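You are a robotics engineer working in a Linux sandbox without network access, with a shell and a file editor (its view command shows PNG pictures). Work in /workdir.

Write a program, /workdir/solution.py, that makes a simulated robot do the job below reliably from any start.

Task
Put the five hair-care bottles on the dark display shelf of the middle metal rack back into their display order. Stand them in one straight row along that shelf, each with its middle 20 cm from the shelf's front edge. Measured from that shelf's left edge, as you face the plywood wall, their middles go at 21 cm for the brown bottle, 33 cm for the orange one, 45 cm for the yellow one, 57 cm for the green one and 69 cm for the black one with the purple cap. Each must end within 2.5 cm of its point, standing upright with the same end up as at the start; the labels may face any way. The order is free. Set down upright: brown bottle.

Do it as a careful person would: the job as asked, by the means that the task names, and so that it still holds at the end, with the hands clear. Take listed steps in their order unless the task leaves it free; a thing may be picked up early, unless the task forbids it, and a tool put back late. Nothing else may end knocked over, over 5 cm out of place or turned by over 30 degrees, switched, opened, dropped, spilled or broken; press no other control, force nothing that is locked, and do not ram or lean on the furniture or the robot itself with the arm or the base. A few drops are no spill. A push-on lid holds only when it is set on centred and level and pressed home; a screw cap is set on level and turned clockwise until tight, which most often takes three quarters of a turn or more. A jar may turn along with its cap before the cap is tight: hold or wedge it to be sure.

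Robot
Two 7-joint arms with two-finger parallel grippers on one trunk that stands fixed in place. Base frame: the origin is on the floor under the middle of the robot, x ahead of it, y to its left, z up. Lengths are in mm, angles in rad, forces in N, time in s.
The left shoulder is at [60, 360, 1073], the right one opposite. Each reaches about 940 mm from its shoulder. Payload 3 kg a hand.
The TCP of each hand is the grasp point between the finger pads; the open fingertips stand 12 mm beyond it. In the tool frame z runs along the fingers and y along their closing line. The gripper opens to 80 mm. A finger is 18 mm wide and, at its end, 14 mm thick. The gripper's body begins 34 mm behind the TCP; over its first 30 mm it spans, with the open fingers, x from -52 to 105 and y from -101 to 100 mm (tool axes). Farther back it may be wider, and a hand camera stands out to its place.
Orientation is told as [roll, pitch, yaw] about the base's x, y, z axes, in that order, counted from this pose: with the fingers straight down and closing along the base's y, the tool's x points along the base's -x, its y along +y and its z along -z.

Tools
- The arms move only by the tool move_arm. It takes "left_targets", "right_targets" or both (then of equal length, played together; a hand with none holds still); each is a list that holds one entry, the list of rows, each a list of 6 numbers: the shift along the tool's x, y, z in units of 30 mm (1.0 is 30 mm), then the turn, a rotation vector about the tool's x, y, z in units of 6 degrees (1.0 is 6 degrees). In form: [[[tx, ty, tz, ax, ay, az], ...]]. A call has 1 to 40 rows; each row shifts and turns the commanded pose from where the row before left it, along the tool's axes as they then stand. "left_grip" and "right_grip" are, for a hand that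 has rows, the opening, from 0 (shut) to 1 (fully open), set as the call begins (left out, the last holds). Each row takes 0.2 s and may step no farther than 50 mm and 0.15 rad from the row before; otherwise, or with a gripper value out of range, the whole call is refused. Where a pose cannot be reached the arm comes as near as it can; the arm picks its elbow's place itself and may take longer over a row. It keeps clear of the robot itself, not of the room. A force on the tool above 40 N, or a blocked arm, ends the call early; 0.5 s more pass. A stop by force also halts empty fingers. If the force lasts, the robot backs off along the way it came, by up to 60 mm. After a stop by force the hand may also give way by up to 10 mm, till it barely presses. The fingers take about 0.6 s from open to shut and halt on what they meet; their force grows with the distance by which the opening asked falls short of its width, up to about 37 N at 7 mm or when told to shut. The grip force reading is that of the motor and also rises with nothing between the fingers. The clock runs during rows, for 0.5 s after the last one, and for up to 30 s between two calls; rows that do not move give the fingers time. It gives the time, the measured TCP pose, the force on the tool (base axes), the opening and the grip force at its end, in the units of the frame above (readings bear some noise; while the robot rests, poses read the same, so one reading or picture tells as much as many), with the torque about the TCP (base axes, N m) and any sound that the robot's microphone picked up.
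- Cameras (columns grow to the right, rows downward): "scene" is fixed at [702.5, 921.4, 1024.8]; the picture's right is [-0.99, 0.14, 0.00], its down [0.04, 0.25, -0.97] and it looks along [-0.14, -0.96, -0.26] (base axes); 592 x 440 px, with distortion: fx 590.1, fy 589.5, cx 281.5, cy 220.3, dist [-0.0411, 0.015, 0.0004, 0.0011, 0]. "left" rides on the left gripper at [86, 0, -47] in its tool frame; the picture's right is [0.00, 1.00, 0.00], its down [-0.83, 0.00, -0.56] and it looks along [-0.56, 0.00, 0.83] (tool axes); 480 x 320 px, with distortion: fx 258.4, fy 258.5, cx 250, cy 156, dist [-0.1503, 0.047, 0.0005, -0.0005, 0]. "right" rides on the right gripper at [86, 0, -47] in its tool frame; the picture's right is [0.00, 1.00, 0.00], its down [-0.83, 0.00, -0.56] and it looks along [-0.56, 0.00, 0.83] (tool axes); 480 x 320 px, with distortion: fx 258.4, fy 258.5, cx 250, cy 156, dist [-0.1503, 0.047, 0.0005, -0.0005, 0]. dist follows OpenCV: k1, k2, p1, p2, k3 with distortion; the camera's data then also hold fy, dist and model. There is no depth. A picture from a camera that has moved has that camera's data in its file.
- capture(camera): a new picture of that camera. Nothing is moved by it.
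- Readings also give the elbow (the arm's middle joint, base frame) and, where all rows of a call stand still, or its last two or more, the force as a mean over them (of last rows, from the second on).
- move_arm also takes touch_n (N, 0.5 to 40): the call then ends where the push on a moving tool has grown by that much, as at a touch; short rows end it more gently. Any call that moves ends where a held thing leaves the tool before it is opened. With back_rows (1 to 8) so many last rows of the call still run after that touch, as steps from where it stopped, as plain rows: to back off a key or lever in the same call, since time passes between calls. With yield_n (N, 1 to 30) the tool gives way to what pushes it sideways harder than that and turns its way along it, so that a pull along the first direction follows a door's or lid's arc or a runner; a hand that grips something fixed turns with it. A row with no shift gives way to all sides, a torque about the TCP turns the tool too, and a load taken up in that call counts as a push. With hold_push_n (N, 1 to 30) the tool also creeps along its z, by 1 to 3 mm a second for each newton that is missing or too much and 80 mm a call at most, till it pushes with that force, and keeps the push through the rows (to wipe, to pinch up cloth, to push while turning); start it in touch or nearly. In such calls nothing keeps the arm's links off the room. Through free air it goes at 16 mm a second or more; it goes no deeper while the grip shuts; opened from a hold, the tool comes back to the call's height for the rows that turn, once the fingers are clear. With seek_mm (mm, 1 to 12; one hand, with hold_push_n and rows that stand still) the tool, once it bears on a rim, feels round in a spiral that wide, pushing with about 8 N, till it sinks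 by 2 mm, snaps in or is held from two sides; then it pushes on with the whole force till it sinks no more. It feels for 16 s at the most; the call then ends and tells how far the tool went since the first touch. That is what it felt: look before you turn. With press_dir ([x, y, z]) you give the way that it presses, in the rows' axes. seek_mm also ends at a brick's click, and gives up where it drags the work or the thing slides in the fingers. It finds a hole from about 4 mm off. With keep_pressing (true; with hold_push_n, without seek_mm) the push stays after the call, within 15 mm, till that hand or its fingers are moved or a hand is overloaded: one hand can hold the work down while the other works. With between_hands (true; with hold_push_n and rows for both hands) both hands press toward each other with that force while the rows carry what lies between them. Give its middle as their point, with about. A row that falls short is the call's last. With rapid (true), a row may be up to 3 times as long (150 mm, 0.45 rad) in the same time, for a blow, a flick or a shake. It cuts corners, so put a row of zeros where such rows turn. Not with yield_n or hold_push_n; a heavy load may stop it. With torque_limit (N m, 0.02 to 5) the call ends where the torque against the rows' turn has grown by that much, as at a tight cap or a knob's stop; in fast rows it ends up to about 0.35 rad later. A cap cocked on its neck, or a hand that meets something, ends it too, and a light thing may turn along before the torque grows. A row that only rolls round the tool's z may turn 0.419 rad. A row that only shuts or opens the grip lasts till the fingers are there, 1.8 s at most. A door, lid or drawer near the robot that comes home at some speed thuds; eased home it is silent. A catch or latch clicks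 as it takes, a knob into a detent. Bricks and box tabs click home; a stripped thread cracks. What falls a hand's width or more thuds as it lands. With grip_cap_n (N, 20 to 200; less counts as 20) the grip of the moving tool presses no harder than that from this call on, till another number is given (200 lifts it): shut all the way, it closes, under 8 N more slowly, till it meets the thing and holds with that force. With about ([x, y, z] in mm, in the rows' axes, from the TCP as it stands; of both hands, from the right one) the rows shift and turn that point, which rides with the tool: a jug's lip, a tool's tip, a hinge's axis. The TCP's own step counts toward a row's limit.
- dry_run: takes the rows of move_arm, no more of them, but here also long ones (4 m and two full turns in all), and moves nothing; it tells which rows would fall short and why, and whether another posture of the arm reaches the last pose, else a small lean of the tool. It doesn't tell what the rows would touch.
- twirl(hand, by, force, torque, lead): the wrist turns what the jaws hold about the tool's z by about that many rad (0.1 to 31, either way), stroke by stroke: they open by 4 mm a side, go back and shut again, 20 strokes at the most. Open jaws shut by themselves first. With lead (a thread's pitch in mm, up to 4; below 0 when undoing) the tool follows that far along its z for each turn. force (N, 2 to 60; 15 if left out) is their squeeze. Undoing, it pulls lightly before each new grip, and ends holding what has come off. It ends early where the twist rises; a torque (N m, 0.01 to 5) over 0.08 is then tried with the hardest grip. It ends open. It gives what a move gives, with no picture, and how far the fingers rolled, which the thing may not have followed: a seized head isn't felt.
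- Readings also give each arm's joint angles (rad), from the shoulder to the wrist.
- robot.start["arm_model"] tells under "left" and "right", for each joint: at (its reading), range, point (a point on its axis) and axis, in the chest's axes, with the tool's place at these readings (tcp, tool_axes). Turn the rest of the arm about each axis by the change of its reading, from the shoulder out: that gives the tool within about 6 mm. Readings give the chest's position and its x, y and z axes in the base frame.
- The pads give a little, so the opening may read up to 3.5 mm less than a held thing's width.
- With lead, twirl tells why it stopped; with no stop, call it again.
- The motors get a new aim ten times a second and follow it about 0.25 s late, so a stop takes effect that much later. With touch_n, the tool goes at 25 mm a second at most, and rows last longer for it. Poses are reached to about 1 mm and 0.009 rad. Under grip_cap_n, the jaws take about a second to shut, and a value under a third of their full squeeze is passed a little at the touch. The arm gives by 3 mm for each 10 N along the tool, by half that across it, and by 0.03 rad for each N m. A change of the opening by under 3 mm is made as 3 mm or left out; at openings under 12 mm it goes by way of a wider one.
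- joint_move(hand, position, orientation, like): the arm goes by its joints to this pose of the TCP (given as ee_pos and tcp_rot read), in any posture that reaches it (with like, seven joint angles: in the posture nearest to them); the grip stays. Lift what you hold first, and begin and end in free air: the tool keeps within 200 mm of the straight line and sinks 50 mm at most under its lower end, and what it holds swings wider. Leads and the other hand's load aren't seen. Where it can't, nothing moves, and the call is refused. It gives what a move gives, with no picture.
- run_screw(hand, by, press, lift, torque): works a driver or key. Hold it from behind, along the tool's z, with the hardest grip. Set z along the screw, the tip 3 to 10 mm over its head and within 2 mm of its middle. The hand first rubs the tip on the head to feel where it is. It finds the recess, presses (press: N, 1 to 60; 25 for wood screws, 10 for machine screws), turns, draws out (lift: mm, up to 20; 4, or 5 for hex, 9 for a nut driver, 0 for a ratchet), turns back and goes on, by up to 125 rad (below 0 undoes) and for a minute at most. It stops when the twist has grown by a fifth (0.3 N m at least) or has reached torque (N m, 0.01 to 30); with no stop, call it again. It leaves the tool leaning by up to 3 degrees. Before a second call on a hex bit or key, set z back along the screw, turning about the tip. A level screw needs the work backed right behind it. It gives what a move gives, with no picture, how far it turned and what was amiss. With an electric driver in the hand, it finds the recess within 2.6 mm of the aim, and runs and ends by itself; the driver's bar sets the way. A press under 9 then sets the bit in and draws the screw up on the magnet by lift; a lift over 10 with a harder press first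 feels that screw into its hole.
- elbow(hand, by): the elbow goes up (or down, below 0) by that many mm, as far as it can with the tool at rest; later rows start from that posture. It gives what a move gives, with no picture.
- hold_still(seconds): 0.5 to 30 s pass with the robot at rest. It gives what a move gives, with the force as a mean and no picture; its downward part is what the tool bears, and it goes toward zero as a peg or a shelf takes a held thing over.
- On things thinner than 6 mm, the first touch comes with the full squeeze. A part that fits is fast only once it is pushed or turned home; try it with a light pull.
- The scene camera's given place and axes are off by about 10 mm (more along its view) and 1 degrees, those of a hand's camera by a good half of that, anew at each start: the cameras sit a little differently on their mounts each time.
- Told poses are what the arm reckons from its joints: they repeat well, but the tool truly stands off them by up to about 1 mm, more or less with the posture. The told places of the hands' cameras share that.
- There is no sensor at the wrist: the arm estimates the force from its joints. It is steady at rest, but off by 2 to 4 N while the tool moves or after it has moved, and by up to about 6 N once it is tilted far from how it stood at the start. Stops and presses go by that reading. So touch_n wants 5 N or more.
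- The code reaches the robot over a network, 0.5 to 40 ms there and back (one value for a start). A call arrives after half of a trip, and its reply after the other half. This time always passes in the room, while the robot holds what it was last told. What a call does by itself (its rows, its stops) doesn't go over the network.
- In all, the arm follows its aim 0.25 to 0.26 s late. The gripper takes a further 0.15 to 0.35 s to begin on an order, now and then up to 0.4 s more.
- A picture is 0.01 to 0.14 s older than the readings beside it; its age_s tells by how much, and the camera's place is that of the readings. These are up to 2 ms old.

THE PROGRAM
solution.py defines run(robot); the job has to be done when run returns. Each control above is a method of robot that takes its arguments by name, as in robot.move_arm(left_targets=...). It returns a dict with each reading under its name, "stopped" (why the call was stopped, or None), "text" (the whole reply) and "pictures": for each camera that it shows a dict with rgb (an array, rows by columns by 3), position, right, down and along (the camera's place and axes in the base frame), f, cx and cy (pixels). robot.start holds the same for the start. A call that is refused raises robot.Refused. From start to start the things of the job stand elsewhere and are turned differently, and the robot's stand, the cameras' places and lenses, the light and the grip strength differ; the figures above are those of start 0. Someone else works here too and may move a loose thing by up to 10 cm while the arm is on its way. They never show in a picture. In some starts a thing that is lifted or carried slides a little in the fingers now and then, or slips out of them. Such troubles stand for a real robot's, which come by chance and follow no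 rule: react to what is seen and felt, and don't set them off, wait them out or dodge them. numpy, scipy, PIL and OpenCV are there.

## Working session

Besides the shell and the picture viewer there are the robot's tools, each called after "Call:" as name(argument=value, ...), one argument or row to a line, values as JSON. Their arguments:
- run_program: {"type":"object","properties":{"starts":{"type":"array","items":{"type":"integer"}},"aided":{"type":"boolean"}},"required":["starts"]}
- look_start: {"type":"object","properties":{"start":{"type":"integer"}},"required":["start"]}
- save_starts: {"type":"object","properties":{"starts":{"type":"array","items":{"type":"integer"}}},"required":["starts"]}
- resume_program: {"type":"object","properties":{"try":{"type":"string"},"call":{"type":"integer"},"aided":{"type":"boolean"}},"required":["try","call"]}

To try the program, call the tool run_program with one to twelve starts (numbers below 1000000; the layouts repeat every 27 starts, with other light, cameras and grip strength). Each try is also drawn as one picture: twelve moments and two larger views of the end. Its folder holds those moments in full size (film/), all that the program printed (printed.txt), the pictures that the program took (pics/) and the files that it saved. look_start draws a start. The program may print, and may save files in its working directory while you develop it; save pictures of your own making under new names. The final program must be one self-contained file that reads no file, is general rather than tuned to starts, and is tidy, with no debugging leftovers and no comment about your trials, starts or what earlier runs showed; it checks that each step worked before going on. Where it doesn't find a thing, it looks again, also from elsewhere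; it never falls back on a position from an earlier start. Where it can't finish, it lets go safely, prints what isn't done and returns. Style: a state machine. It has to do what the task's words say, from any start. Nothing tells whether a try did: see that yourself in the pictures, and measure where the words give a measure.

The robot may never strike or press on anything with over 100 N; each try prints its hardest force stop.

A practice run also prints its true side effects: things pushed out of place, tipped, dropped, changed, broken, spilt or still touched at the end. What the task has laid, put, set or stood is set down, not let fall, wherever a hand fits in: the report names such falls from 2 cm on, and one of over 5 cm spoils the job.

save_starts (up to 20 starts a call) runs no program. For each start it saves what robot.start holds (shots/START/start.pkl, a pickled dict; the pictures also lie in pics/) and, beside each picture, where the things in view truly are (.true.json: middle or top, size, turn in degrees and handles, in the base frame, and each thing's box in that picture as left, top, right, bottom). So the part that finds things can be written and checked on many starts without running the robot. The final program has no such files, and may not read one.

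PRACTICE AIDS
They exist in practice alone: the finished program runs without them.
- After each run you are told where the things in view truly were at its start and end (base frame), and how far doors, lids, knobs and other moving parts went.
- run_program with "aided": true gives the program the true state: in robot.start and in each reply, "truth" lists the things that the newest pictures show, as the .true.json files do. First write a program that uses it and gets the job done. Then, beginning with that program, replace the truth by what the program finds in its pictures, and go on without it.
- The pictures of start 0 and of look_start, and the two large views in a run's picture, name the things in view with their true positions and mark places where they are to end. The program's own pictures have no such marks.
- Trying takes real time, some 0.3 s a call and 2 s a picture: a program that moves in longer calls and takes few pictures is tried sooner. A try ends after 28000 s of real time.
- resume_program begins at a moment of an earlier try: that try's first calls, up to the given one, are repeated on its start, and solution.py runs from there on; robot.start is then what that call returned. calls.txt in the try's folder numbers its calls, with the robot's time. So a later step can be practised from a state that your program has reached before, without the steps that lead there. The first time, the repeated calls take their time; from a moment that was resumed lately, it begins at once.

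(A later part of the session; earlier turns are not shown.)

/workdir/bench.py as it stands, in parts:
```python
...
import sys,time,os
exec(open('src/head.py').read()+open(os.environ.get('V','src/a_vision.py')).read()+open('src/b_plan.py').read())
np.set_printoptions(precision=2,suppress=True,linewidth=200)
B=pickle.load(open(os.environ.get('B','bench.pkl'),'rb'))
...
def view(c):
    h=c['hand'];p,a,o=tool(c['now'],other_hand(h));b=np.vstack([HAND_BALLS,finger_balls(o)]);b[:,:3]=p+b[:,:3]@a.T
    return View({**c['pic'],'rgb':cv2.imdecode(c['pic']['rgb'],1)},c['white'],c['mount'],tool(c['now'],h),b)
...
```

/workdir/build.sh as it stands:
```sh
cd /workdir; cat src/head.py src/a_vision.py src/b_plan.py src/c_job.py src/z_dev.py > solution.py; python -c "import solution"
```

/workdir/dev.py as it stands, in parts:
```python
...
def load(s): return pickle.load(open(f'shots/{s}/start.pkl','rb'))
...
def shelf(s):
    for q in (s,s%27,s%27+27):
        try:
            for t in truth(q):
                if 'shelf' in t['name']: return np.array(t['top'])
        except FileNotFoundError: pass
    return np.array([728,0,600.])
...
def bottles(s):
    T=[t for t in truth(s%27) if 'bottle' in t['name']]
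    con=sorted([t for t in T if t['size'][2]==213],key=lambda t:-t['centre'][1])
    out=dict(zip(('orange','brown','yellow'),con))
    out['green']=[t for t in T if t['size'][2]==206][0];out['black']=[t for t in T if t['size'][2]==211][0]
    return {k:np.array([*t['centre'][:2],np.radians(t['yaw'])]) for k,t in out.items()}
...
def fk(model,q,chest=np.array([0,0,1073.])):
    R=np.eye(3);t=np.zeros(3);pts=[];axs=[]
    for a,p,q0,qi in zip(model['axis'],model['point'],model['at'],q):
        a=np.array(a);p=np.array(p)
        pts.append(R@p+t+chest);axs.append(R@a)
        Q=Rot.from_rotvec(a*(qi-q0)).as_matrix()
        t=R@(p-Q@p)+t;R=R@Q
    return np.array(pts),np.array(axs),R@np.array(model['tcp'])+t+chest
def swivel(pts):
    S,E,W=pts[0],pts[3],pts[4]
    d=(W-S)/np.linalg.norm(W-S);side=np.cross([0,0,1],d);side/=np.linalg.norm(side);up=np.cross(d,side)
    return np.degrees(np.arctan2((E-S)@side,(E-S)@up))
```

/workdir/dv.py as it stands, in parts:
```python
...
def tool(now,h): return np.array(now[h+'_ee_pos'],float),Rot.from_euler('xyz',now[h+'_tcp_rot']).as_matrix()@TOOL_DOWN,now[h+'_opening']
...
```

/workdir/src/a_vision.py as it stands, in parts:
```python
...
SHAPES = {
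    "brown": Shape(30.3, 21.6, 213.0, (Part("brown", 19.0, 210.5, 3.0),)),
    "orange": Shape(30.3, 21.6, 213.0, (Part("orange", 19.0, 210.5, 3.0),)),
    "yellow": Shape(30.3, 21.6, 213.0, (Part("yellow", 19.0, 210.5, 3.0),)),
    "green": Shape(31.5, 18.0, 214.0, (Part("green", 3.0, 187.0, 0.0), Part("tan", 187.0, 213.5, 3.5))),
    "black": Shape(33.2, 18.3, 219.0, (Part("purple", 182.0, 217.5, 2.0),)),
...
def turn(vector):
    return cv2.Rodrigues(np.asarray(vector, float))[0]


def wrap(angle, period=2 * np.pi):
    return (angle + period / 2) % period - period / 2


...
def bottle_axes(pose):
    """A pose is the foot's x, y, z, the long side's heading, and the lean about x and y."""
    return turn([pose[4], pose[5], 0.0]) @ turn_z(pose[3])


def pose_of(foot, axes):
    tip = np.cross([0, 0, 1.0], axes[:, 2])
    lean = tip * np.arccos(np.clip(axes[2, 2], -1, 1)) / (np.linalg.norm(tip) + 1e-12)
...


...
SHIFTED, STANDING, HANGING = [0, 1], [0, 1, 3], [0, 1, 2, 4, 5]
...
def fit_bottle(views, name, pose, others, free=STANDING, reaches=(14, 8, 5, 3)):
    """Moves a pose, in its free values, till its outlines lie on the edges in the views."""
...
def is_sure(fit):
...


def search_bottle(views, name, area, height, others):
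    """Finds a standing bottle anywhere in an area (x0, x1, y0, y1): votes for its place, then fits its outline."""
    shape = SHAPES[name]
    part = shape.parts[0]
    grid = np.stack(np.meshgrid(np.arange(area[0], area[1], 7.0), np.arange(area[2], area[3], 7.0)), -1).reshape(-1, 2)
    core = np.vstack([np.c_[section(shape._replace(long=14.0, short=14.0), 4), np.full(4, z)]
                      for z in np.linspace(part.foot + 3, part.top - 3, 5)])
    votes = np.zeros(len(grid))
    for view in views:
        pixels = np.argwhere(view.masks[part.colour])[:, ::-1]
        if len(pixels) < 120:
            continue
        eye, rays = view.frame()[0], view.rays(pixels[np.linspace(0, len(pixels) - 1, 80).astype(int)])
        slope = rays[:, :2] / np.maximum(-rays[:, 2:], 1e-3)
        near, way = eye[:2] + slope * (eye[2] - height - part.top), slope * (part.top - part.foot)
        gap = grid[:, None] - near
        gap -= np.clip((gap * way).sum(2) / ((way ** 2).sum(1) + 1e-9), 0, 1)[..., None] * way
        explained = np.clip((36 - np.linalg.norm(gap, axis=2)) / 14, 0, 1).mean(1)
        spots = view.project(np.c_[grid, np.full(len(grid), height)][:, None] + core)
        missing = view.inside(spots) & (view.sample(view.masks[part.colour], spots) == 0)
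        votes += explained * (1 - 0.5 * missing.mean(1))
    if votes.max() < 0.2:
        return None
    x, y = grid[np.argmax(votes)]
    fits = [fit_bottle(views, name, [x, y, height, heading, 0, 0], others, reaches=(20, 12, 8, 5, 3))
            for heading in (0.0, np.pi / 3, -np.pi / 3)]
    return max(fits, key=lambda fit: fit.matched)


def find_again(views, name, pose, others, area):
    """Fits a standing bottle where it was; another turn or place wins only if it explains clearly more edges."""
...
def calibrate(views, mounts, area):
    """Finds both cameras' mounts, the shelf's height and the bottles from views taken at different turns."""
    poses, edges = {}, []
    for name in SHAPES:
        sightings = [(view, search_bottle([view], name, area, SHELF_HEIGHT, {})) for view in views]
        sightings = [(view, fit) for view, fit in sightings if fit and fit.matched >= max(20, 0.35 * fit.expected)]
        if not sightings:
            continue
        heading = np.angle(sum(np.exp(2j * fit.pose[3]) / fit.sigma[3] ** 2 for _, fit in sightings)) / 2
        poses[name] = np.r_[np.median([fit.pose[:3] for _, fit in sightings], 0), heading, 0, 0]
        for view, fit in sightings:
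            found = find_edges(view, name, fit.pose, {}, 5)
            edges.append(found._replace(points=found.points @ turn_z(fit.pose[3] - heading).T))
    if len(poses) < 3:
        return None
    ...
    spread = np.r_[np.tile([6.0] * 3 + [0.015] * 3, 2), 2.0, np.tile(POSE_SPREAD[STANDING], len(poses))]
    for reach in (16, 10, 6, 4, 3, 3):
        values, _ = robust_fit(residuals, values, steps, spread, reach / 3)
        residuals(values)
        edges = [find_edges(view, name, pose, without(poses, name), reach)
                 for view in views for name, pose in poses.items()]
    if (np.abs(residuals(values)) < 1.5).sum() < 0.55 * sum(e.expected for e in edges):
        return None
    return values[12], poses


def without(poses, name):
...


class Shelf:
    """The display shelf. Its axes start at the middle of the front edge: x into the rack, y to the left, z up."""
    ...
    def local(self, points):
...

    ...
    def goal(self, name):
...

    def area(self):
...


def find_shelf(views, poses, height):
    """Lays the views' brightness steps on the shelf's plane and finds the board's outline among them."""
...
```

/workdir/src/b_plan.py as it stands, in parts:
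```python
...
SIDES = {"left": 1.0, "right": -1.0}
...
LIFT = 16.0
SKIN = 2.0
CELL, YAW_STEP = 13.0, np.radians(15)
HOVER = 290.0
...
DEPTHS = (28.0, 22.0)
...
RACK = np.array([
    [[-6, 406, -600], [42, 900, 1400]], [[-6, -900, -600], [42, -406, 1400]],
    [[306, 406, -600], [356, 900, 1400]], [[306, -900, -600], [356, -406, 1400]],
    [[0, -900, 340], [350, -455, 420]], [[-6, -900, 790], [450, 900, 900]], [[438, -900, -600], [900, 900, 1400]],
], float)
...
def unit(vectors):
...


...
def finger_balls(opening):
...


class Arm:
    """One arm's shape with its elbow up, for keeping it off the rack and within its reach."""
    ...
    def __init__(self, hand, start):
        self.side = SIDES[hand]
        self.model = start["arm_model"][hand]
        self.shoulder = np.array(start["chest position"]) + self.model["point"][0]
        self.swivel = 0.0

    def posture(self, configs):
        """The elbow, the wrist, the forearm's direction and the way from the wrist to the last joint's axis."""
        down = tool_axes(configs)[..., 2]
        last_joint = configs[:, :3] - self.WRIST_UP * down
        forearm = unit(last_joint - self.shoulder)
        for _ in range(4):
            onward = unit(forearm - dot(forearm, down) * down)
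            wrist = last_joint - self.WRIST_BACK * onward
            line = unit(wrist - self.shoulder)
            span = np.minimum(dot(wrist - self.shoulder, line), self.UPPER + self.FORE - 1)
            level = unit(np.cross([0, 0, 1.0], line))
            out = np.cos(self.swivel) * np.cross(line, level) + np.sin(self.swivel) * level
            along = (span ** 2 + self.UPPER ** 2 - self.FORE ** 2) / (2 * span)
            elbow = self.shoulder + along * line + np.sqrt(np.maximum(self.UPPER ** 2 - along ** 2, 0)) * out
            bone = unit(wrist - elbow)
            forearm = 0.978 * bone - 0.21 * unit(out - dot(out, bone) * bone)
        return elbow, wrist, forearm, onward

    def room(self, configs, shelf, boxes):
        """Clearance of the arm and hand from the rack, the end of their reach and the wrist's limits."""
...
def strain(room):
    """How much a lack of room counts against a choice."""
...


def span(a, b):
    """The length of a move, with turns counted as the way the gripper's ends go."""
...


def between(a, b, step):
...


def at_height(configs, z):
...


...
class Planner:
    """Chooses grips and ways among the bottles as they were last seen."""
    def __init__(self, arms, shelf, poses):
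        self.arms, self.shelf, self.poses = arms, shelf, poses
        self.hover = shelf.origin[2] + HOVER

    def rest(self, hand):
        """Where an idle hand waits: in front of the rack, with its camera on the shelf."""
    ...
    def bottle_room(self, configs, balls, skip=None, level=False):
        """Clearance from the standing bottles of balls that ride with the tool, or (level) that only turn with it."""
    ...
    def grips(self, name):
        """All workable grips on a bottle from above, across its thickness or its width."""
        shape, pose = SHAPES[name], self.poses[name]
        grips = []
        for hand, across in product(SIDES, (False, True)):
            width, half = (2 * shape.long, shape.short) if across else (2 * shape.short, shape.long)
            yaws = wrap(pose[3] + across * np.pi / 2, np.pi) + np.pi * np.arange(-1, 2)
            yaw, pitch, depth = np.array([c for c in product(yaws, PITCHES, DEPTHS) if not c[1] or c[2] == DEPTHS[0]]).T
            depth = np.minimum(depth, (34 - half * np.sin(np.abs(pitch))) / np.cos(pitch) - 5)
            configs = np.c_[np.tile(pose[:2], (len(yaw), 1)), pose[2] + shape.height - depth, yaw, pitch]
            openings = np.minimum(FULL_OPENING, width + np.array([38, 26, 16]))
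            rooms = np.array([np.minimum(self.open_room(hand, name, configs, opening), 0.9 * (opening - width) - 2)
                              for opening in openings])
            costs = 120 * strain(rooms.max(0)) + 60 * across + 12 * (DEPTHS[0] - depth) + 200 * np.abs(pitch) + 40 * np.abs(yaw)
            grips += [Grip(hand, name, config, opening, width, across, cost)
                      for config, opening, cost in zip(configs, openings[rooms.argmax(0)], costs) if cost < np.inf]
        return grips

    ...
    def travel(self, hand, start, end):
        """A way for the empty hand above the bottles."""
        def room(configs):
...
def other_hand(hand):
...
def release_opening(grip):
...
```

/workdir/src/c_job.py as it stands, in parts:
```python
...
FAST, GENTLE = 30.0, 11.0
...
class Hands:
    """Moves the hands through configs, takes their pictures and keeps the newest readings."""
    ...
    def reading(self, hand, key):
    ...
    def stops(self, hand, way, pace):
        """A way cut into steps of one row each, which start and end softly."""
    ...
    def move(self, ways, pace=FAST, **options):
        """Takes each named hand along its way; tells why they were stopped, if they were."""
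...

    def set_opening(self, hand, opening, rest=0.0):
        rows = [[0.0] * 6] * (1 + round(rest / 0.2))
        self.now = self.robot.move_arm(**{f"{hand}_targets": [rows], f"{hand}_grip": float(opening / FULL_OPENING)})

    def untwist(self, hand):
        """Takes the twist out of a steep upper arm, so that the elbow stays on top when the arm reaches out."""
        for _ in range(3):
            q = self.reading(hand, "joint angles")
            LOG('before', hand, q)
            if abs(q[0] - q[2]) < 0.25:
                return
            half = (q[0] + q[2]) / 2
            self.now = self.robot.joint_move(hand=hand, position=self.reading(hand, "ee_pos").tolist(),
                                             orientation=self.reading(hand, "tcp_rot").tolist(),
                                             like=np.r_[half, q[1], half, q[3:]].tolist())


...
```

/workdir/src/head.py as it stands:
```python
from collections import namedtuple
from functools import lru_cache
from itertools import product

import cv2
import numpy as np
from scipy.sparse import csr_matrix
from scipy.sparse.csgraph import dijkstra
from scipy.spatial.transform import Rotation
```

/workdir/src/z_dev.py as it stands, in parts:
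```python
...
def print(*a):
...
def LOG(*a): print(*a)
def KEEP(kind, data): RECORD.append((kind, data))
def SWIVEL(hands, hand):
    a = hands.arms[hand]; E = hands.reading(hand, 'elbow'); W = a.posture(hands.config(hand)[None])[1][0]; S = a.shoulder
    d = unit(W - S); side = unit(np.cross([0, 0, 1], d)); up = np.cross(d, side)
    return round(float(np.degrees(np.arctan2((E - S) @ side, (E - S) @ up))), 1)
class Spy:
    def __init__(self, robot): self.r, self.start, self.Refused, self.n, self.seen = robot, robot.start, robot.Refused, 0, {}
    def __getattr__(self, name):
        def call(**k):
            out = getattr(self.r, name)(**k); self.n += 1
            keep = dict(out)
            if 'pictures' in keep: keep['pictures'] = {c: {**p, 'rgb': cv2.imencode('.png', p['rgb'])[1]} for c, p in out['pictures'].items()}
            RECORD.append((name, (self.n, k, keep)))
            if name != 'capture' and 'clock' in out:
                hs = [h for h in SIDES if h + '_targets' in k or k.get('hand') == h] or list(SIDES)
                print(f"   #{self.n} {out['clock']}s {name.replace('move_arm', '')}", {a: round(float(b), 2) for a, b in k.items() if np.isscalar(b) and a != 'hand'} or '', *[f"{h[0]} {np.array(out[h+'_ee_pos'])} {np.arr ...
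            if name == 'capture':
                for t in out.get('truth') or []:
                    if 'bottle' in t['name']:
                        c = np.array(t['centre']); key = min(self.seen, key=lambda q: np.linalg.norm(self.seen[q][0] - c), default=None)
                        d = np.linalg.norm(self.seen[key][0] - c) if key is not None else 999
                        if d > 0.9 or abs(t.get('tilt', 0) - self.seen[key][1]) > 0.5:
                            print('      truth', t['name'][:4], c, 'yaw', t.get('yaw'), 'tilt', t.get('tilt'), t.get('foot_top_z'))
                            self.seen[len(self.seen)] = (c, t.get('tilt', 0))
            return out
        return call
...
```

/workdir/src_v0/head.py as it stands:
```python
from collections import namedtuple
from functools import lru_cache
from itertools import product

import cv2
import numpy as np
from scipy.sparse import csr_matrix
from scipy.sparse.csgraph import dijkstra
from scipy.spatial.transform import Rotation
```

```bash
cd /workdir; grep -h '^swivel' runs/01[01]_*/out.txt | awk '{printf "%s%s ", substr($2,1,1), $3}'; echo; cat > elb.py <<'E'
from dv import *
import glob,os
for run in sorted(os.path.basename(p) for p in glob.glob('runs/01[01]_*')):
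    st,R=pickle.load(open(f'runs/{run}/log.pkl','rb'));on=False;o={h:[] for h in SIDES}
    for k,d in R:
        if k=='calib': on=True;S=Shelf(d[1],0)
        if on and k=='move_arm':
            for h in SIDES:
                if h+'_targets' in d[1]:
                    r=d[2];A=Arm(h,st);cfg=np.r_[r[h+'_ee_pos'],r[h+'_tcp_rot'][2],r[h+'_tcp_rot'][1]]
                    E,W,_,_=A.posture(cfg[None]);pts,ax,t=fk(st['arm_model'][h],r[h+'_joint angles'],np.array(st['chest position']))
                    if r[h+'_ee_pos'][0]>S.origin[0]+50: o[h].append((np.linalg.norm(E[0]-r[h+'_elbow']),np.linalg.norm(W[0]-pts[5]),swivel(pts)))
    print(run[4:],*[f"{h[0]} elbow {np.array(v)[:,0].max():.0f} wrist {np.array(v)[:,1].max():.0f} swivel {np.array(v)[:,2].min():.0f}..{np.array(v)[:,2].max():.0f} |" for h,v in o.items() if v])
E
python elb.py
```

```text
l1.5 r9.0 l0.7 r0.8 l1.1 r-1.2 l1.4 r-0.4 l1.0 r-1.3 l-4.1 r-1.2 l1.2 r-0.9 l0.1 r-1.3 l1.3 r-1.2 l1.0 r-1.1 l1.5 r5.2 l0.8 r-1.5 l1.5 r7.8 l-1.1 r-0.8 
start0 l elbow 55 wrist 20 swivel -1..11 | r elbow 46 wrist 16 swivel 5..14 |
start1 l elbow 23 wrist 8 swivel -8..1 | r elbow 15 wrist 6 swivel -1..5 |
start2 l elbow 51 wrist 20 swivel -3..10 | r elbow 5 wrist 2 swivel -0..1 |
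start3 l elbow 25 wrist 9 swivel -6..6 | r elbow 13 wrist 5 swivel 1..3 |
start4 l elbow 38 wrist 15 swivel -7..-0 | r elbow 48 wrist 16 swivel -13..6 |
start5 l elbow 49 wrist 16 swivel -13..2 | r elbow 38 wrist 13 swivel -12..-3 |
start11 l elbow 80 wrist 28 swivel -16..10 | r elbow 14 wrist 5 swivel -0..6 |
start12 l elbow 68 wrist 22 swivel -18..-1 | r elbow 95 wrist 33 swivel -5..25 |
start14 l elbow 82 wrist 29 swivel -17..-1 | r elbow 19 wrist 8 swivel -4..2 |
start19 l elbow 41 wrist 14 swivel -11..-2 | r elbow 14 wrist 6 swivel -4..2 |
start20 l elbow 49 wrist 16 swivel 1..12 | r elbow 37 wrist 11 swivel 3..8 |
start6 l elbow 23 wrist 9 swivel -6..4 | r elbow 16 wrist 7 swivel -3..3 |
start8 l elbow 64 wrist 23 swivel -1..17 | r elbow 60 wrist 26 swivel 4..15 |
start9 l elbow 168 wrist 68 swivel -39..2 | r elbow 33 wrist 13 swivel -2..15 |
```

```bash
cd /workdir; cat > clr.py <<'E'
from dv import *
import glob,os
def true_room(st,h,r,S):
    pts,ax,t=fk(st['arm_model'][h],r[h+'_joint angles'],np.array(st['chest position']));p,a,_=tool(r,h)
    elbow,wrist=pts[3],pts[5];forearm=ax[4]*np.sign(ax[4]@(wrist-elbow));d=p-wrist;onward=unit(d-(d@a[:,2])*a[:,2]);inward=SIDES[h]*np.cross(a[:,2],onward)
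    links=[(elbow,85),(wrist,57),(wrist+44*onward,52),(wrist+75*inward,55),(wrist-20*inward,52)]+[(wrist-b*forearm+s*inward,q) for b,s,q in((70,85,45),(130,70,45),(190,30,55),(250,0,62),(320,0,62))]
    g=[]
    for c,q in links:
        l=S.local(c);g.append(min(np.linalg.norm(np.maximum(np.maximum(lo-l,l-hi),0)) for lo,hi in RACK)-q)
    return min(g),int(np.argmin(g)),swivel(pts)
for run in sorted(os.path.basename(p) for p in glob.glob('runs/'+sys.argv[1])):
    st,R=pickle.load(open(f'runs/{run}/log.pkl','rb'));on=False;o={h:[] for h in SIDES}
    for k,d in R:
        if k=='calib': on=True;S=Shelf(d[1],0)
        if on and k=='move_arm':
            for h in SIDES:
                if h+'_targets' in d[1]:
                    r=d[2];cfg=np.r_[r[h+'_ee_pos'],r[h+'_tcp_rot'][2],r[h+'_tcp_rot'][1]];A=Arm(h,st)
                    line=cfg[:3]-A.shoulder;rough=np.arctan2(line[1],line[0])+SIDES[h]*r[h+'_joint angles'][6];cfg[3]=rough+wrap(cfg[3]-rough)
                    o[h].append((*true_room(st,h,r,S),A.room(cfg[None],S,RACK)[0],d[0]))
    print(run[4:],*["%s true %.0f (link %d swivel %.0f) planned %.0f #%d |"%(h[0],*min(v)) for h,v in o.items() if v])
E
python clr.py '01[01]_*'; grep -A3 -m2 '^before' runs/010_start0/out.txt | cut -c1-200; grep -B2 -A12 'elbow' runs/00[89]_start0/out.txt | head -30 | cut -c1-200
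```

```text
start0 l true 24 (link 4 swivel 11) planned 39 #120 | r true 49 (link 4 swivel 4) planned 15 #223 |
start1 l true 43 (link 8 swivel -4) planned 27 #307 | r true 66 (link 8 swivel -1) planned 66 #236 |
start2 l true 14 (link 4 swivel 9) planned 25 #174 | r true 70 (link 8 swivel 0) planned 66 #105 |
start3 l true 61 (link 8 swivel 2) planned 67 #249 | r true 52 (link 4 swivel 2) planned 47 #27 |
start4 l true 68 (link 8 swivel -0) planned 65 #31 | r true 54 (link 4 swivel -0) planned 46 #246 |
start5 l true 77 (link 8 swivel -2) planned 66 #149 | r true 57 (link 8 swivel -4) planned 66 #204 |
start11 l true 30 (link 2 swivel -15) planned 6 #207 | r true 79 (link 8 swivel 0) planned 70 #106 |
start12 l true 104 (link 8 swivel -1) planned 81 #21 | r true 101 (link 4 swivel 8) planned 40 #215 |
start14 l true 52 (link 4 swivel -1) planned 37 #74 | r true 57 (link 8 swivel -3) planned 66 #294 |
start19 l true 92 (link 8 swivel -4) planned 65 #57 | r true 22 (link 4 swivel 2) planned 19 #496 |
start20 l true 66 (link 8 swivel 1) planned 66 #250 | r true 21 (link 4 swivel 7) planned 11 #258 |
start6 l true 36 (link 4 swivel 2) planned 17 #73 | r true 53 (link 8 swivel -2) planned 59 #206 |
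start8 l true 85 (link 4 swivel -1) planned 72 #24 | r true 31 (link 4 swivel 4) planned 20 #245 |
start9 l true 53 (link 8 swivel 2) planned 1 #216 | r true 75 (link 8 swivel -1) planned 70 #114 |
before left [ 0.19 -0.04  0.18  2.19  0.06  1.11  0.34]
before right [ 0.92 -0.04 -0.54  2.19  0.03  1.11  0.37]
   #3 5.5s joint_move  r [ 519.9 -170.  1030.2] [-0.    0.14  0.  ] F[0.8 1.9 0.3] o80.0 g0.0 
before right [ 0.52 -0.03 -0.14  2.19  0.05  1.11  0.35]
   #4 6.8s joint_move  r [ 519.9 -169.9 1030.3] [-0.    0.14  0.  ] F[0.8 2.  0.2] o80.0 g0.2 
```

```bash
cd /workdir; cat > ns.py <<'E'
from dv import *
def jac(model,q):
    pts,ax,t=fk(model,q);return np.r_[np.cross(ax,t-pts).T/1000,ax.T],pts,t
def toolR(model,q):
    R=np.eye(3)
    for a,q0,qi in zip(model['axis'],model['at'],q): R=R@Rot.from_rotvec(np.array(a)*(qi-q0)).as_matrix()
    return R
for run,h in(('011_start9','left'),('011_start12','right'),('010_start0','left'),('010_start2','left')):
    st,R=pickle.load(open(f'runs/{run}/log.pkl','rb'));m=st['arm_model'][h];prev=None;out=[]
    for k,d in R:
        if k in('move_arm','joint_move'):
            r=d[2];q=np.array(r[h+'_joint angles'])
            if k=='move_arm' and h+'_targets' in d[1] and prev is not None and np.abs(q-prev).max()>.02:
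                x=prev.copy()
                for row in d[1][h+'_targets'][0]:
                    for _ in range(4):
                        A=toolR(m,x)@np.array(m['tool_axes']).T
                        J,_,_=jac(m,x);x+=np.linalg.pinv(J)@np.r_[A@row[:3]*.03,A@row[3:]*np.radians(6)]/4
                s0,s1,sp=swivel(fk(m,prev)[0]),swivel(fk(m,q)[0]),swivel(fk(m,x)[0])
                if abs(s1-s0)>2.5 or abs(sp-s1)>2.5: out.append(f"#{d[0]} {s0:.0f}>{s1:.0f}({sp:.0f})")
            prev=q
    print(run,h,*out)
E
python ns.py
```

```text
011_start9 left #17 -1>5(4) #20 5>-1(-2) #66 -6>4(5) #205 4>-0(-2) #220 -1>-4(-2) #225 -6>-9(-9) #229 -11>-13(-14) #232 -13>-16(-16) #234 -16>-19(-19) #236 -19>-22(-21) #245 -28>-31(-30) #312 -38>32(30)
011_start12 right #142 7>-11(-11) #199 -11>6(6) #272 24>15(15) #321 22>-24(-23)
010_start0 left #175 -1>8(8)
010_start2 left #114 3>7(6) #165 5>7(8) #220 1>9(9) #281 -3>3(3)
```

```bash
cd /workdir; cp -r src src_v1; python - <<'E'
s=open('src/b_plan.py').read()
s=s.replace("SKIN = 2.0","SKIN = 1.0")
s=s.replace("        self.swivel = 0.0\n","")
s=s.replace('''            level = unit(np.cross([0, 0, 1.0], line))
            out = np.cos(self.swivel) * np.cross(line, level) + np.sin(self.swivel) * level
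''','''            out = np.cross(line, unit(np.cross([0, 0, 1.0], line)))
''')
s=s.replace('''    def posture(self, configs):''','''    def joints(self, angles):
        """A point on each joint's axis, and the axes."""
        turned, shift, points, axes = np.eye(3), np.zeros(3), [], []
        for axis, point, change in zip(self.model["axis"], self.model["point"], angles - self.model["at"]):
            points.append(turned @ point + shift)
            axes.append(turned @ axis)
            turned = turned @ turn(np.multiply(axis, change))
            shift = points[-1] - turned @ point
        return np.array(points), np.array(axes)

    def elbow_aside(self, angles):
        """How far the elbow stands beside the upright plane through the shoulder and the wrist."""
        shoulder, elbow, wrist = self.joints(angles)[0][[0, 3, 5]]
        return (elbow - shoulder) @ unit(np.cross([0, 0, 1.0], wrist - shoulder))

    def with_elbow_up(self, angles):
        """Joint angles for the same pose of the tool with the elbow in that plane."""
        for _ in range(80):
            points, axes = self.joints(angles)
            idle_motion = np.linalg.svd(np.c_[np.cross(points, axes) / 1000, axes].T)[2][-1]
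            aside = self.elbow_aside(angles)
            rate = (self.elbow_aside(angles + 0.01 * idle_motion) - aside) / 0.01
            angles = angles + idle_motion * np.clip(-aside * rate / (rate ** 2 + 1), -0.03, 0.03)
        return angles

    def posture(self, configs):''')
s=s.replace('''        self.hover = shelf.origin[2] + HOVER
''','''        self.hover = shelf.origin[2] + HOVER
        self.tried = []
''')
s=s.replace('''            costs = 120 * strain(rooms.max(0)) + 60 * across + 12 * (DEPTHS[0] - depth) + 200 * np.abs(pitch) + 40 * np.abs(yaw)
''','''            costs = 120 * strain(rooms.max(0)) + 60 * across + 12 * (DEPTHS[0] - depth)
            costs += 200 * np.abs(pitch) + 40 * np.abs(yaw)
            costs += sum(200 * (span(old.config, configs) < 20) for old in self.tried if old.hand == hand)
''')
open('src/b_plan.py','w').write(s)

s=open('src/c_job.py').read()
head=s[:s.index('    def untwist')]
head=head.replace('''    def set_opening(''','''    def raise_to(self, hand, z, pace=FAST):
        return self.move({hand: at_height(self.config(hand), z)}, pace)

    def set_opening(''')
open('src/c_job.py','w').write(head+'''    def level_elbow(self, hand):
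        """Brings an elbow that has wandered back on top, where the planner expects it. The tool stays in place."""
        arm, angles = self.arms[hand], self.reading(hand, "joint angles")
        LOG('  elbow', hand, round(arm.elbow_aside(angles)))
        if abs(arm.elbow_aside(angles)) > 15:
            with suppress(self.robot.Refused):
                self.now = self.robot.joint_move(hand=hand, position=self.reading(hand, "ee_pos").tolist(),
                                                 orientation=self.reading(hand, "tcp_rot").tolist(),
                                                 like=arm.with_elbow_up(angles).tolist())
            LOG('  elbow now', hand, round(arm.elbow_aside(self.reading(hand, "joint angles"))))


# --------------------------------------------------------------------- the job

# The left hand's viewpoints as x, y, z, yaw and pitch (degrees); the right hand mirrors them.
VIEWPOINTS = np.array([(520, 170, 1030, 0, 8), (540, 170, 1030, 45, 15), (490, 170, 950, 0, -12),
                       (560, 180, 1010, -45, 8), (700, 170, 1020, 0, 12)], float)
# Each further tour of the viewpoints looks from a little elsewhere.
TOUR_SHIFTS = [(0, 0, 0, 0, 0), (-30, 0, 50, 15, 6), (20, 0, 10, -15, -6)]
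IN_FRONT = (430, 1000, -520, 560)
PLACED = 11.0
STEP = 15.0
MOST_DRIFT = 5.0
MOST_TOURS, MOST_GRIPS = 8, 36


class Job:
    """The state machine: each state is a method that does one step, checks it and returns the next state."""

    def __init__(self, robot):
        self.hands = Hands(robot)
        self.poses, self.lost, self.tours = {}, set(SHAPES), 0
        self.shelf = self.planner = self.grip = self.stops = self.hold = None

    def run(self):
        state = self.get_clear
        while state:
            LOG('state', state.__name__) if state != self.carry else 0
            try:
                state = state()
            except self.hands.robot.Refused as refusal:
                print("The robot refused a move:", refusal)
                state = self.give_up

    # -- what the states share

    def go(self, ends):
        """Takes empty hands to configs above the bottles; tells whether they got there."""
        ways = {hand: self.planner.travel(hand, self.hands.config(hand), end) if self.planner else end
                for hand, end in ends.items() if span(self.hands.config(hand), end) > 5}
        if any(way is None for way in ways.values()) or (ways and self.hands.move(ways)):
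            return False
        return all(span(self.hands.config(hand), end) < 10 for hand, end in ends.items())

    def park(self, *hands):
        return self.go({hand: self.planner.rest(hand) for hand in hands})

    def tour(self):
        """Both cameras' views from all the viewpoints."""
        views = []
        for x, y, z, yaw, pitch in VIEWPOINTS + TOUR_SHIFTS[self.tours % len(TOUR_SHIFTS)]:
            arrived = self.go({hand: np.r_[x, side * y, z, np.radians([side * yaw, pitch])]
                               for hand, side in SIDES.items()})
            if arrived and not views:
                for hand in SIDES:
                    self.hands.level_elbow(hand)
            views += self.hands.views()
        self.tours += 1
        return views

    def track(self, views, held=None):
        """Brings the standing bottles' poses up to date; tells whether one is not where it was."""
        KEEP('look', (len(views), held, {n: p.copy() for n, p in self.poses.items()}))
        changed = False
        for name in without(SHAPES, held):
            known, others = self.poses.get(name), without(self.poses, name)
            if known is None:
                fit = search_bottle(views, name, self.shelf.area(), self.shelf.origin[2], others)
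            else:
                fit = find_again(views, name, known, others, self.shelf.area())
            if fit and is_sure(fit):
                moved = known is None or has_moved(known, fit)
                LOG('  moved', name, known, fit) if moved else 0
                if moved or (not held and fit.sigma[:2].max() < 0.4):
                    self.poses[name] = fit.pose
                self.lost.discard(name)
                changed |= moved
            elif fit and is_missing(fit):
                LOG('  missing', name, known, fit)
                self.lost.add(name)
                changed = True
        return changed

    def unplaced(self):
        return [name for name, pose in self.poses.items() if np.linalg.norm(pose[:2] - self.shelf.goal(name)) > PLACED]

    def aim(self):
        """The planned grip, on the bottle as it was last seen."""
        pose, config = self.poses[self.grip.name], self.hands.config(self.grip.hand)
        return np.r_[pose[:2], self.grip.config[2], config[3] + wrap(pose[3] - config[3], np.pi / 2), config[4]]

    def note_in_hand(self, lift=0.0):
        """Notes the bottle as upright between the fingers."""
        x, y, _, yaw, _ = self.hands.config(self.grip.hand)
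        self.poses[self.grip.name] = np.r_[x, y, self.shelf.origin[2] + lift, yaw + self.grip.across * np.pi / 2, 0, 0]

    def fit_held(self, views, pose):
        return fit_bottle(views, self.grip.name, pose, without(self.poses, self.grip.name), HANGING, (16, 10, 5, 3))

    def lower_and_loosen(self):
        grip, hands = self.grip, self.hands
        hands.move({grip.hand: at_height(hands.config(grip.hand), grip.config[2] - 2)}, 3.0, touch_n=7)
        hands.set_opening(grip.hand, grip.width + 12, rest=1.0)
        self.hold = None
        self.note_in_hand()

    # -- the states

    def get_clear(self):
        self.hands.move({hand: at_height(self.hands.config(hand), 960) for hand in SIDES})
        return self.survey

    def survey(self):
        """Finds the cameras' mounts, the shelf and the bottles."""
        if self.tours >= MOST_TOURS:
            return self.give_up
        views = self.tour()
        found = calibrate(views, self.hands.mounts, IN_FRONT)
        self.shelf = found and find_shelf(views, *found)
        if not self.shelf:
            print("The shelf or the bottles were not seen well; looking again.")
            return self.survey
        self.poses.update(found[0])
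        self.planner = Planner(self.hands.arms, self.shelf, self.poses)
        KEEP('calib', (self.hands.mounts, self.shelf.origin, self.shelf.axes, dict(self.poses)))
        return self.inspect

    def inspect(self):
        """Parks both hands and makes sure of every bottle."""
        self.park(*SIDES)
        self.lost = set(SHAPES)
        self.track(self.hands.views())
        return self.choose if self.lost or self.unplaced() else self.report

    def search(self):
        """Looks for all bottles from many sides."""
        if self.tours >= MOST_TOURS:
            return self.give_up
        self.park(*SIDES)
        views = self.tour()
        if self.track(views):
            self.track(views)
        self.park(*SIDES)
        return self.choose if self.lost or self.unplaced() else self.report

    def choose(self):
        """Picks the next bottle, its grip and its way."""
        if self.lost:
            print("Looking for:", ", ".join(sorted(self.lost)))
            return self.search
        if not self.unplaced():
            return self.inspect
        if len(self.planner.tried) >= MOST_GRIPS:
            return self.give_up
        plan = self.planner.choose(self.unplaced())
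        LOG('plan', plan and (plan.grip.hand, plan.grip.name, plan.grip.config, plan.grip.across, plan.final, plan.path[1:, [0, 1, 3]].round(1).tolist()))
        if not plan:
            print("No grip has room; looking again.")
            return self.search
        self.grip = plan.grip
        self.planner.tried.append(plan.grip)
        self.stops = [stop for a, b in zip(plan.path, plan.path[1:]) for stop in between(a, b, STEP)[1:]]
        return self.approach

    def approach(self):
        """Brings the open hand above the bottle."""
        grip, hands = self.grip, self.hands
        if not self.park(other_hand(grip.hand)):
            return self.withdraw
        hands.level_elbow(grip.hand)
        if not self.go({grip.hand: at_height(grip.config, self.planner.hover)}):
            print(f"The {grip.hand} hand did not get above the {grip.name} bottle.")
            return self.withdraw
        hands.level_elbow(grip.hand)
        hands.set_opening(grip.hand, grip.opening)
        return self.withdraw if self.track(hands.views()) else self.descend

    def descend(self):
        """Lowers the fingers round the bottle's top, with a last look just above it."""
        grip, hands = self.grip, self.hands
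        top = self.shelf.origin[2] + SHAPES[grip.name].height
        if hands.move({grip.hand: at_height(self.aim(), top + 22)}) or self.track(hands.views()):
            return self.withdraw
        if hands.move({grip.hand: self.aim()}, GENTLE, touch_n=8) or self.track(hands.views()):
            return self.withdraw
        return self.grasp

    def grasp(self):
        """Shuts the fingers, checks their opening and notes how the bottle sits in them."""
        grip, hands = self.grip, self.hands
        hands.set_opening(grip.hand, 0.0)
        place, axes, opening = hands.tool(grip.hand)
        self.note_in_hand()
        fit = self.fit_held(hands.views(), self.poses[grip.name])
        LOG('  ref', fit.matched, fit.expected, fit.pose - self.poses[grip.name], round(fit.drift, 1))
        if abs(opening - grip.width) > 6 or is_missing(fit):
            print(f"The grip on the {grip.name} bottle is not good.")
            return self.release
        self.hold = (fit.pose[:3] - place) @ axes, axes.T @ bottle_axes(fit.pose)
        self.stops.insert(0, at_height(hands.config(grip.hand), grip.config[2] + LIFT))
        return self.carry

    def carry(self):
        """Takes the bottle one short step, low over the shelf, and checks it and the others."""
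        grip, hands = self.grip, self.hands
        stopped = hands.move({grip.hand: self.stops[0]}, GENTLE)
        place, axes, opening = hands.tool(grip.hand)
        self.note_in_hand(LIFT)
        if opening < grip.width - 15:
            print(f"The {grip.name} bottle slipped out of the fingers.")
            self.hold = None
            self.note_in_hand()
            return self.withdraw
        views, held = hands.views(), pose_of(place + axes @ self.hold[0], axes @ self.hold[1])
        fit = self.fit_held(views, held)
        LOG('  held', fit.matched, fit.expected, fit.pose[:3] - held[:3], round(fit.drift, 1))
        KEEP('held', (grip.name, held))
        if fit.drift > MOST_DRIFT or is_missing(fit):
            print(f"The {grip.name} bottle slid in the fingers.")
            self.poses[grip.name][:2] += np.clip(fit.pose[:2] - held[:2], -18, 18) * is_sure(fit)
            return self.straighten
        if stopped or span(hands.config(grip.hand), self.stops.pop(0)) > 10 or self.track(views, grip.name):
            print(f"The way of the {grip.name} bottle is no longer sure.")
            self.stops = []
        return self.carry if self.stops else self.set_down

    def straighten(self):
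        """A bottle that slid drags its foot on the shelf: brings the hand back above that foot."""
        hand = self.grip.hand
        self.hands.move({hand: np.r_[self.poses[self.grip.name][:2], self.hands.config(hand)[2:]]}, 4.0)
        return self.set_down

    def set_down(self):
        """Lowers the bottle till the shelf bears it and lets it settle between the loosened fingers."""
        self.lower_and_loosen()
        return self.regrip if self.stops and len(self.planner.tried) < MOST_GRIPS else self.release

    def regrip(self):
        """Centres the loosened fingers on the bottle again, at the planned depth."""
        grip, hands = self.grip, self.hands
        self.planner.tried.append(grip)
        fit = fit_bottle(hands.views(), grip.name, self.poses[grip.name], without(self.poses, grip.name),
                         SHIFTED, (24, 14, 8, 4))
        LOG('  regrip', fit.matched, fit.expected, fit.pose[:2] - self.poses[grip.name][:2])
        if is_missing(fit):
            return self.release
        self.poses[grip.name] = fit.pose
        return self.release if hands.move({grip.hand: self.aim()}, GENTLE, touch_n=8) else self.grasp

    def release(self):
        """Opens the fingers as far as the neighbours allow."""
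        grip, hands = self.grip, self.hands
        config, opening = hands.config(grip.hand)[None], release_opening(grip)
        while opening > grip.width + 16 and self.planner.bottle_room(config, finger_balls(opening), grip.name)[0] < 5:
            opening -= 4
        hands.set_opening(grip.hand, opening)
        return self.withdraw

    def withdraw(self):
        """Lifts the hand clear of the bottles and looks how they stand."""
        if self.hands.config(self.grip.hand)[2] < self.planner.hover - 5:
            self.hands.raise_to(self.grip.hand, self.planner.hover, 15.0)
        self.track(self.hands.views())
        return self.choose

    def give_up(self):
        """Puts down what is held and takes the hands away."""
        with suppress(self.hands.robot.Refused):
            if self.hold:
                self.lower_and_loosen()
            if self.grip:
                self.withdraw()
            if self.planner:
                self.park(*SIDES)
        return self.report

    def report(self):
        LOG('end', {name: (pose[:2] - self.shelf.goal(name)).round(1).tolist() for name, pose in self.poses.items()})
        unplaced = self.unplaced()
        for name in SHAPES:
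            if name in self.lost:
                print(f"Not done: the {name} bottle was not found standing on the shelf.")
            elif name in unplaced:
                print(f"Not done: the {name} bottle is not at its place.")
        if not self.lost and not unplaced:
            print("Done: all five bottles stand at their places.")


def run(robot):
    Job(robot).run()
''')
s=open('src/head.py').read().replace("from functools","from contextlib import suppress\nfrom functools");open('src/head.py','w').write(s)
s=open('src/a_vision.py').read()
s=s.replace("    return values[12], poses\n","    return poses, values[12]\n")
s=s.replace('''def search_bottle(''','''def is_missing(fit):
    return fit.expected >= 50 and fit.matched < 0.3 * fit.expected


def has_moved(pose, fit):
    shift, turned = np.linalg.norm(fit.pose[:2] - pose[:2]), abs(wrap(fit.pose[3] - pose[3], np.pi))
    return shift > 6 + 5 * fit.sigma[:2].max() or turned > 0.4


def search_bottle(''')
open('src/a_vision.py','w').write(s)
s=open('src/z_dev.py').read()
a=s.index('def SWIVEL');b=s.index('class Spy');open('src/z_dev.py','w').write(s[:a]+s[b:])
E
sh build.sh; cat > tcal.py <<'E'
from bench import *
for run,b in list(B.items())[int(sys.argv[1])::2]:
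    caps=list(b['caps'].values())[:10];mounts={h:np.zeros(6) for h in SIDES};V=[view({**c,'mount':mounts[c['hand']]}) for c in caps];t=time.time()
    poses,h=calibrate(V,mounts,(430,1000,-520,560));S=find_shelf(V,poses,h);s=int(run.split('start')[1]);sh=shelf(s);T=bottles(s)
    print(run[4:],'%.0fs'%(time.time()-t),'h %.1f'%h,'goal err',S.goal('brown')-sh[:2]-[22,240],S.goal('black')-sh[:2]-[22,-240],'pos',np.array([np.linalg.norm(p[:2]-T[n][:2]) for n,p in poses.items()]).round(1),'yaw',max(abs(wrap(p[3]-T[n][2],np.pi)) for n,p in poses.items()).round(2))
E
(python tcal.py 0 >/tmp/a.txt & python tcal.py 1 >/tmp/b.txt; wait); cat /tmp/a.txt /tmp/b.txt
```

```text
start0 11s h 602.1 goal err [0. 1.] [0. 1.] pos [0.8 1.1 1.  0.5 1.3] yaw 0.04
start2 11s h 600.8 goal err [2. 0.] [2. 0.] pos [0.6 0.8 0.8 0.9 1. ] yaw 0.05
start4 11s h 601.1 goal err [1.84 0.38] [0.17 0.38] pos [0.8 1.3 0.8 0.5 0.6] yaw 0.05
start11 12s h 601.2 goal err [-1.  0.] [-1.  0.] pos [1.1 1.3 1.2 0.7 0.7] yaw 0.04
start14 12s h 601.4 goal err [ 2. -1.] [ 2. -1.] pos [1.1 1.2 0.8 1.7 1. ] yaw 0.01
start20 11s h 600.5 goal err [0. 0.] [0. 0.] pos [1.7 2.1 1.4 0.2 0.6] yaw 0.03
start8 12s h 599.2 goal err [ 1.01 -1.8 ] [-0.66 -1.79] pos [1.1 0.8 0.6 1.3 0.1] yaw 0.04
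start1 11s h 600.4 goal err [0. 1.] [0. 1.] pos [1.1 1.2 1.  0.4 0.5] yaw 0.04
start3 11s h 601.9 goal err [2. 1.] [2. 1.] pos [1.4 1.6 0.8 0.9 0.2] yaw 0.05
start5 11s h 601.2 goal err [ 2. -2.] [ 2. -2.] pos [0.5 0.7 0.5 1.2 0.8] yaw 0.02
start12 11s h 601.3 goal err [ 1.84 -1.62] [ 0.16 -1.62] pos [0.4 0.7 0.8 1.5 1. ] yaw 0.02
start19 11s h 601.2 goal err [0. 0.] [0. 0.] pos [0.2 0.4 0.4 0.9 0.6] yaw 0.05
start6 11s h 600.7 goal err [0. 0.] [0. 0.] pos [1.5 1.6 1.6 1.4 1.4] yaw 0.04
start9 12s h 599.8 goal err [-1.  0.] [-1.  0.] pos [1.8 2.6 1.8 0.5 1.1] yaw 0.03
```

```bash
cd /workdir; python - <<'E'
s=open('src/a_vision.py').read()
s=s.replace('''    poses, edges = {}, []
    for name in SHAPES:
''','''    poses, edges = {}, []
    for mount in mounts.values():
        mount[:] = 0
    for name in SHAPES:
''')
open('src/a_vision.py','w').write(s)
E
sh build.sh
```

```text
(no output)
```

Call:
run_program(
  starts=[19,0,9],
  aided=true,
)

```text
start 19: the program ran to its end; ended at 360 s after 415 calls; force stops 0; side effects: none; picture: runs/012_start19/film.png
truly, at the start (base frame, mm): conditioner bottle middle [588.0, 69.0, 706.0], turned -47.0 degrees; middle rack display shelf top [728.0, 100.0, 600.0], turned -90.0 degrees; conditioner bottle middle [762.0, 366.0, 706.0], turned -41.0 degrees; conditioner bottle middle [612.0, 164.0, 706.0], turned 134.0 degrees; shampoo bottle middle [649.0, -262.0, 703.0], turned 0.0 degrees; shampoo bottle middle [691.0, -84.0, 705.0], turned 0.0 degrees; flip lid middle [649.0, -262.0, 810.0], turned to -0.0 degrees (shut 0.0, open 165.0); flip lid middle [691.0, -84.0, 815.0], turned to -0.0 degrees (shut 0.0, open 165.0); flip lid middle [612.0, 164.0, 605.0], turned to 0.0 degrees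 (shut 0.0, open 165.0); flip lid middle [762.0, 366.0, 605.0], turned to 0.0 degrees (shut 0.0, open 165.0); flip lid middle [588.0, 69.0, 605.0], turned to 0.0 degrees (shut 0.0, open 165.0)
truly, at the end (base frame, mm): conditioner bottle middle [749.0, 99.0, 706.0], turned -2.0 degrees; middle rack display shelf top [728.0, 100.0, 600.0], turned -90.0 degrees; conditioner bottle middle [750.0, 220.0, 706.0], turned -11.0 degrees; conditioner bottle middle [751.0, 340.0, 706.0], turned 179.0 degrees; shampoo bottle middle [750.0, -21.0, 703.0], turned 24.0 degrees; shampoo bottle middle [750.0, -141.0, 705.0], turned 0.0 degrees; flip lid middle [750.0, -141.0, 815.0], turned to -0.0 degrees (shut 0.0, open 165.0)
truly, parts that move: flip lid turns from 0 (shut) to 165 (open) degrees: -0 at the start, -0 to -0 on the way, -0 at the end; flip lid turns from 0 (shut) to 165 (open) degrees: -0 at the start, -0 to -0 on the way, -0 at the end; flip lid turns from 0 (shut) to 165 (open) degrees: 0 at the start, 0 to 0 on the way, 0 at the end; flip lid turns from 0 (shut) to 165 (open) degrees: 0 at the start, 0 to 0 on the way, 0 at the end; flip lid turns from 0 (shut) to 165 (open) degrees: 0 at the start, 0 to 0 on the way, 0 at the end; flip lid turns from 0 (shut) to 165 (open) degrees: -0 at the start, -0 to -0 on the way, -0 at the end; flip lid turns from 0 (shut) to 165 (open) degrees: -0 at the start, -0 to -0 on the way, -0 at the end; flip lid turns from 0 (shut) to 165 (open) degrees: -0 at the start, -0 to -0 on the way, -0 at the end
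Looking for: black, orange
The brown bottle slid in the fingers.
The green bottle slid in the fingers.
The green bottle slid in the fingers.
Looking for: black, brown, orange
end {'brown': [0.6, -0.1], 'orange': [-0.9, -0.4], 'yellow': [-1.7, -0.9], 'green': [0.1, -0.7], 'black': [0.2, -1.4]}
Done: all five bottles stand at their places.

start 0: the program ran to its end; ended at 336 s after 397 calls; force stops 0; side effects: none; picture: runs/012_start0/film.png
truly, at the start (base frame, mm): conditioner bottle middle [592.0, 69.0, 706.0], turned -168.0 degrees; middle rack display shelf top [728.0, 0.0, 600.0], turned -90.0 degrees; conditioner bottle middle [666.0, 281.0, 706.0], turned 102.0 degrees; conditioner bottle middle [666.0, 152.0, 706.0], turned -77.0 degrees; shampoo bottle middle [594.0, -285.0, 703.0], turned 0.0 degrees; shampoo bottle middle [669.0, -169.0, 705.0], turned 0.0 degrees; flip lid middle [594.0, -285.0, 810.0], turned to -0.0 degrees (shut 0.0, open 165.0); flip lid middle [669.0, -169.0, 815.0], turned to -0.0 degrees (shut 0.0, open 165.0); flip lid middle [666.0, 281.0, 605.0], turned to 0.0 degrees (shut 0.0, open 165.0); flip lid middle [666.0, 152.0, 605.0], turned to 0.0 degrees (shut 0.0, open 165.0); flip lid middle [592.0, 69.0, 605.0], turned to 0.0 degrees (shut 0.0, open 165.0)
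truly, at the end (base frame, mm): conditioner bottle middle [750.0, 2.0, 706.0], turned -166.0 degrees; middle rack display shelf top [728.0, 0.0, 600.0], turned -90.0 degrees; conditioner bottle middle [752.0, 123.0, 706.0], turned -153.0 degrees; conditioner bottle middle [752.0, 241.0, 706.0], turned -3.0 degrees; shampoo bottle middle [749.0, -119.0, 703.0], turned -45.0 degrees; shampoo bottle middle [750.0, -239.0, 705.0], turned 0.0 degrees; flip lid middle [750.0, -239.0, 815.0], turned to -0.0 degrees (shut 0.0, open 165.0); flip lid middle [749.0, -120.0, 810.0], turned to -0.0 degrees (shut 0.0, open 165.0)
truly, parts that move: flip lid turns from 0 (shut) to 165 (open) degrees: -0 at the start, -0 to -0 on the way, -0 at the end; flip lid turns from 0 (shut) to 165 (open) degrees: -0 at the start, -0 to -0 on the way, -0 at the end; flip lid turns from 0 (shut) to 165 (open) degrees: 0 at the start, 0 to 0 on the way, 0 at the end; flip lid turns from 0 (shut) to 165 (open) degrees: 0 at the start, 0 to 0 on the way, 0 at the end; flip lid turns from 0 (shut) to 165 (open) degrees: 0 at the start, 0 to 0 on the way, 0 at the end; flip lid turns from 0 (shut) to 165 (open) degrees: -0 at the start, -0 to -0 on the way, -0 at the end; flip lid turns from 0 (shut) to 165 (open) degrees: -0 at the start, -0 to -0 on the way, -0 at the end; flip lid turns from 0 (shut) to 165 (open) degrees: -0 at the start, -0 to -0 on the way, -0 at the end
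Looking for: black
The yellow bottle slid in the fingers.
The brown bottle slid in the fingers.
Looking for: black
end {'brown': [1.7, 0.7], 'orange': [0.8, 2.6], 'yellow': [-0.9, 1.7], 'green': [-1.2, 0.2], 'black': [-1.2, 0.0]}
Done: all five bottles stand at their places.

start 9: the program ran to its end; ended at 287 s after 326 calls; force stops 0; side effects: none; picture: runs/012_start9/film.png
truly, at the start (base frame, mm): conditioner bottle middle [758.0, 85.0, 706.0], turned 173.0 degrees; middle rack display shelf top [779.0, 0.0, 600.0], turned -90.0 degrees; conditioner bottle middle [883.0, 221.0, 706.0], turned -60.0 degrees; conditioner bottle middle [654.0, 186.0, 706.0], turned 148.0 degrees; shampoo bottle middle [705.0, -197.0, 703.0], turned 0.0 degrees; shampoo bottle middle [690.0, -109.0, 705.0], turned 0.0 degrees; flip lid middle [705.0, -197.0, 810.0], turned to -0.0 degrees (shut 0.0, open 165.0); flip lid middle [690.0, -109.0, 815.0], turned to -0.0 degrees (shut 0.0, open 165.0); flip lid middle [654.0, 186.0, 605.0], turned to 0.0 degrees (shut 0.0, open 165.0); flip lid middle [758.0, 85.0, 605.0], turned to 0.0 degrees (shut 0.0, open 165.0)
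truly, at the end (base frame, mm): conditioner bottle middle [800.0, 0.0, 706.0], turned 173.0 degrees; middle rack display shelf top [779.0, 0.0, 600.0], turned -90.0 degrees; conditioner bottle middle [800.0, 118.0, 706.0], turned -105.0 degrees; conditioner bottle middle [799.0, 241.0, 706.0], turned 178.0 degrees; shampoo bottle middle [798.0, -121.0, 703.0], turned -45.0 degrees; shampoo bottle middle [800.0, -240.0, 705.0], turned 0.0 degrees; flip lid middle [800.0, -240.0, 815.0], turned to -0.0 degrees (shut 0.0, open 165.0)
truly, parts that move: flip lid turns from 0 (shut) to 165 (open) degrees: -0 at the start, -0 to -0 on the way, -0 at the end; flip lid turns from 0 (shut) to 165 (open) degrees: -0 at the start, -0 to -0 on the way, -0 at the end; flip lid turns from 0 (shut) to 165 (open) degrees: 0 at the start, 0 to 0 on the way, 0 at the end; flip lid turns from 0 (shut) to 165 (open) degrees: 0 at the start, 0 to 0 on the way, 0 at the end; flip lid turns from 0 (shut) to 165 (open) degrees: 0 at the start, 0 to 0 on the way, 0 at the end; flip lid turns from 0 (shut) to 165 (open) degrees: 0 at the start, 0 to 0 on the way, 0 at the end; flip lid turns from 0 (shut) to 165 (open) degrees: 0 at the start, 0 to 0 on the way, 0 at the end; flip lid turns from 0 (shut) to 165 (open) degrees: 0 at the start, 0 to 0 on the way, 0 at the end
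Looking for: black
Looking for: black, brown
end {'brown': [-0.9, 2.3], 'orange': [-0.2, -0.9], 'yellow': [-0.6, 0.6], 'green': [-1.6, -1.0], 'black': [-0.0, -0.2]}
Done: all five bottles stand at their places.
```

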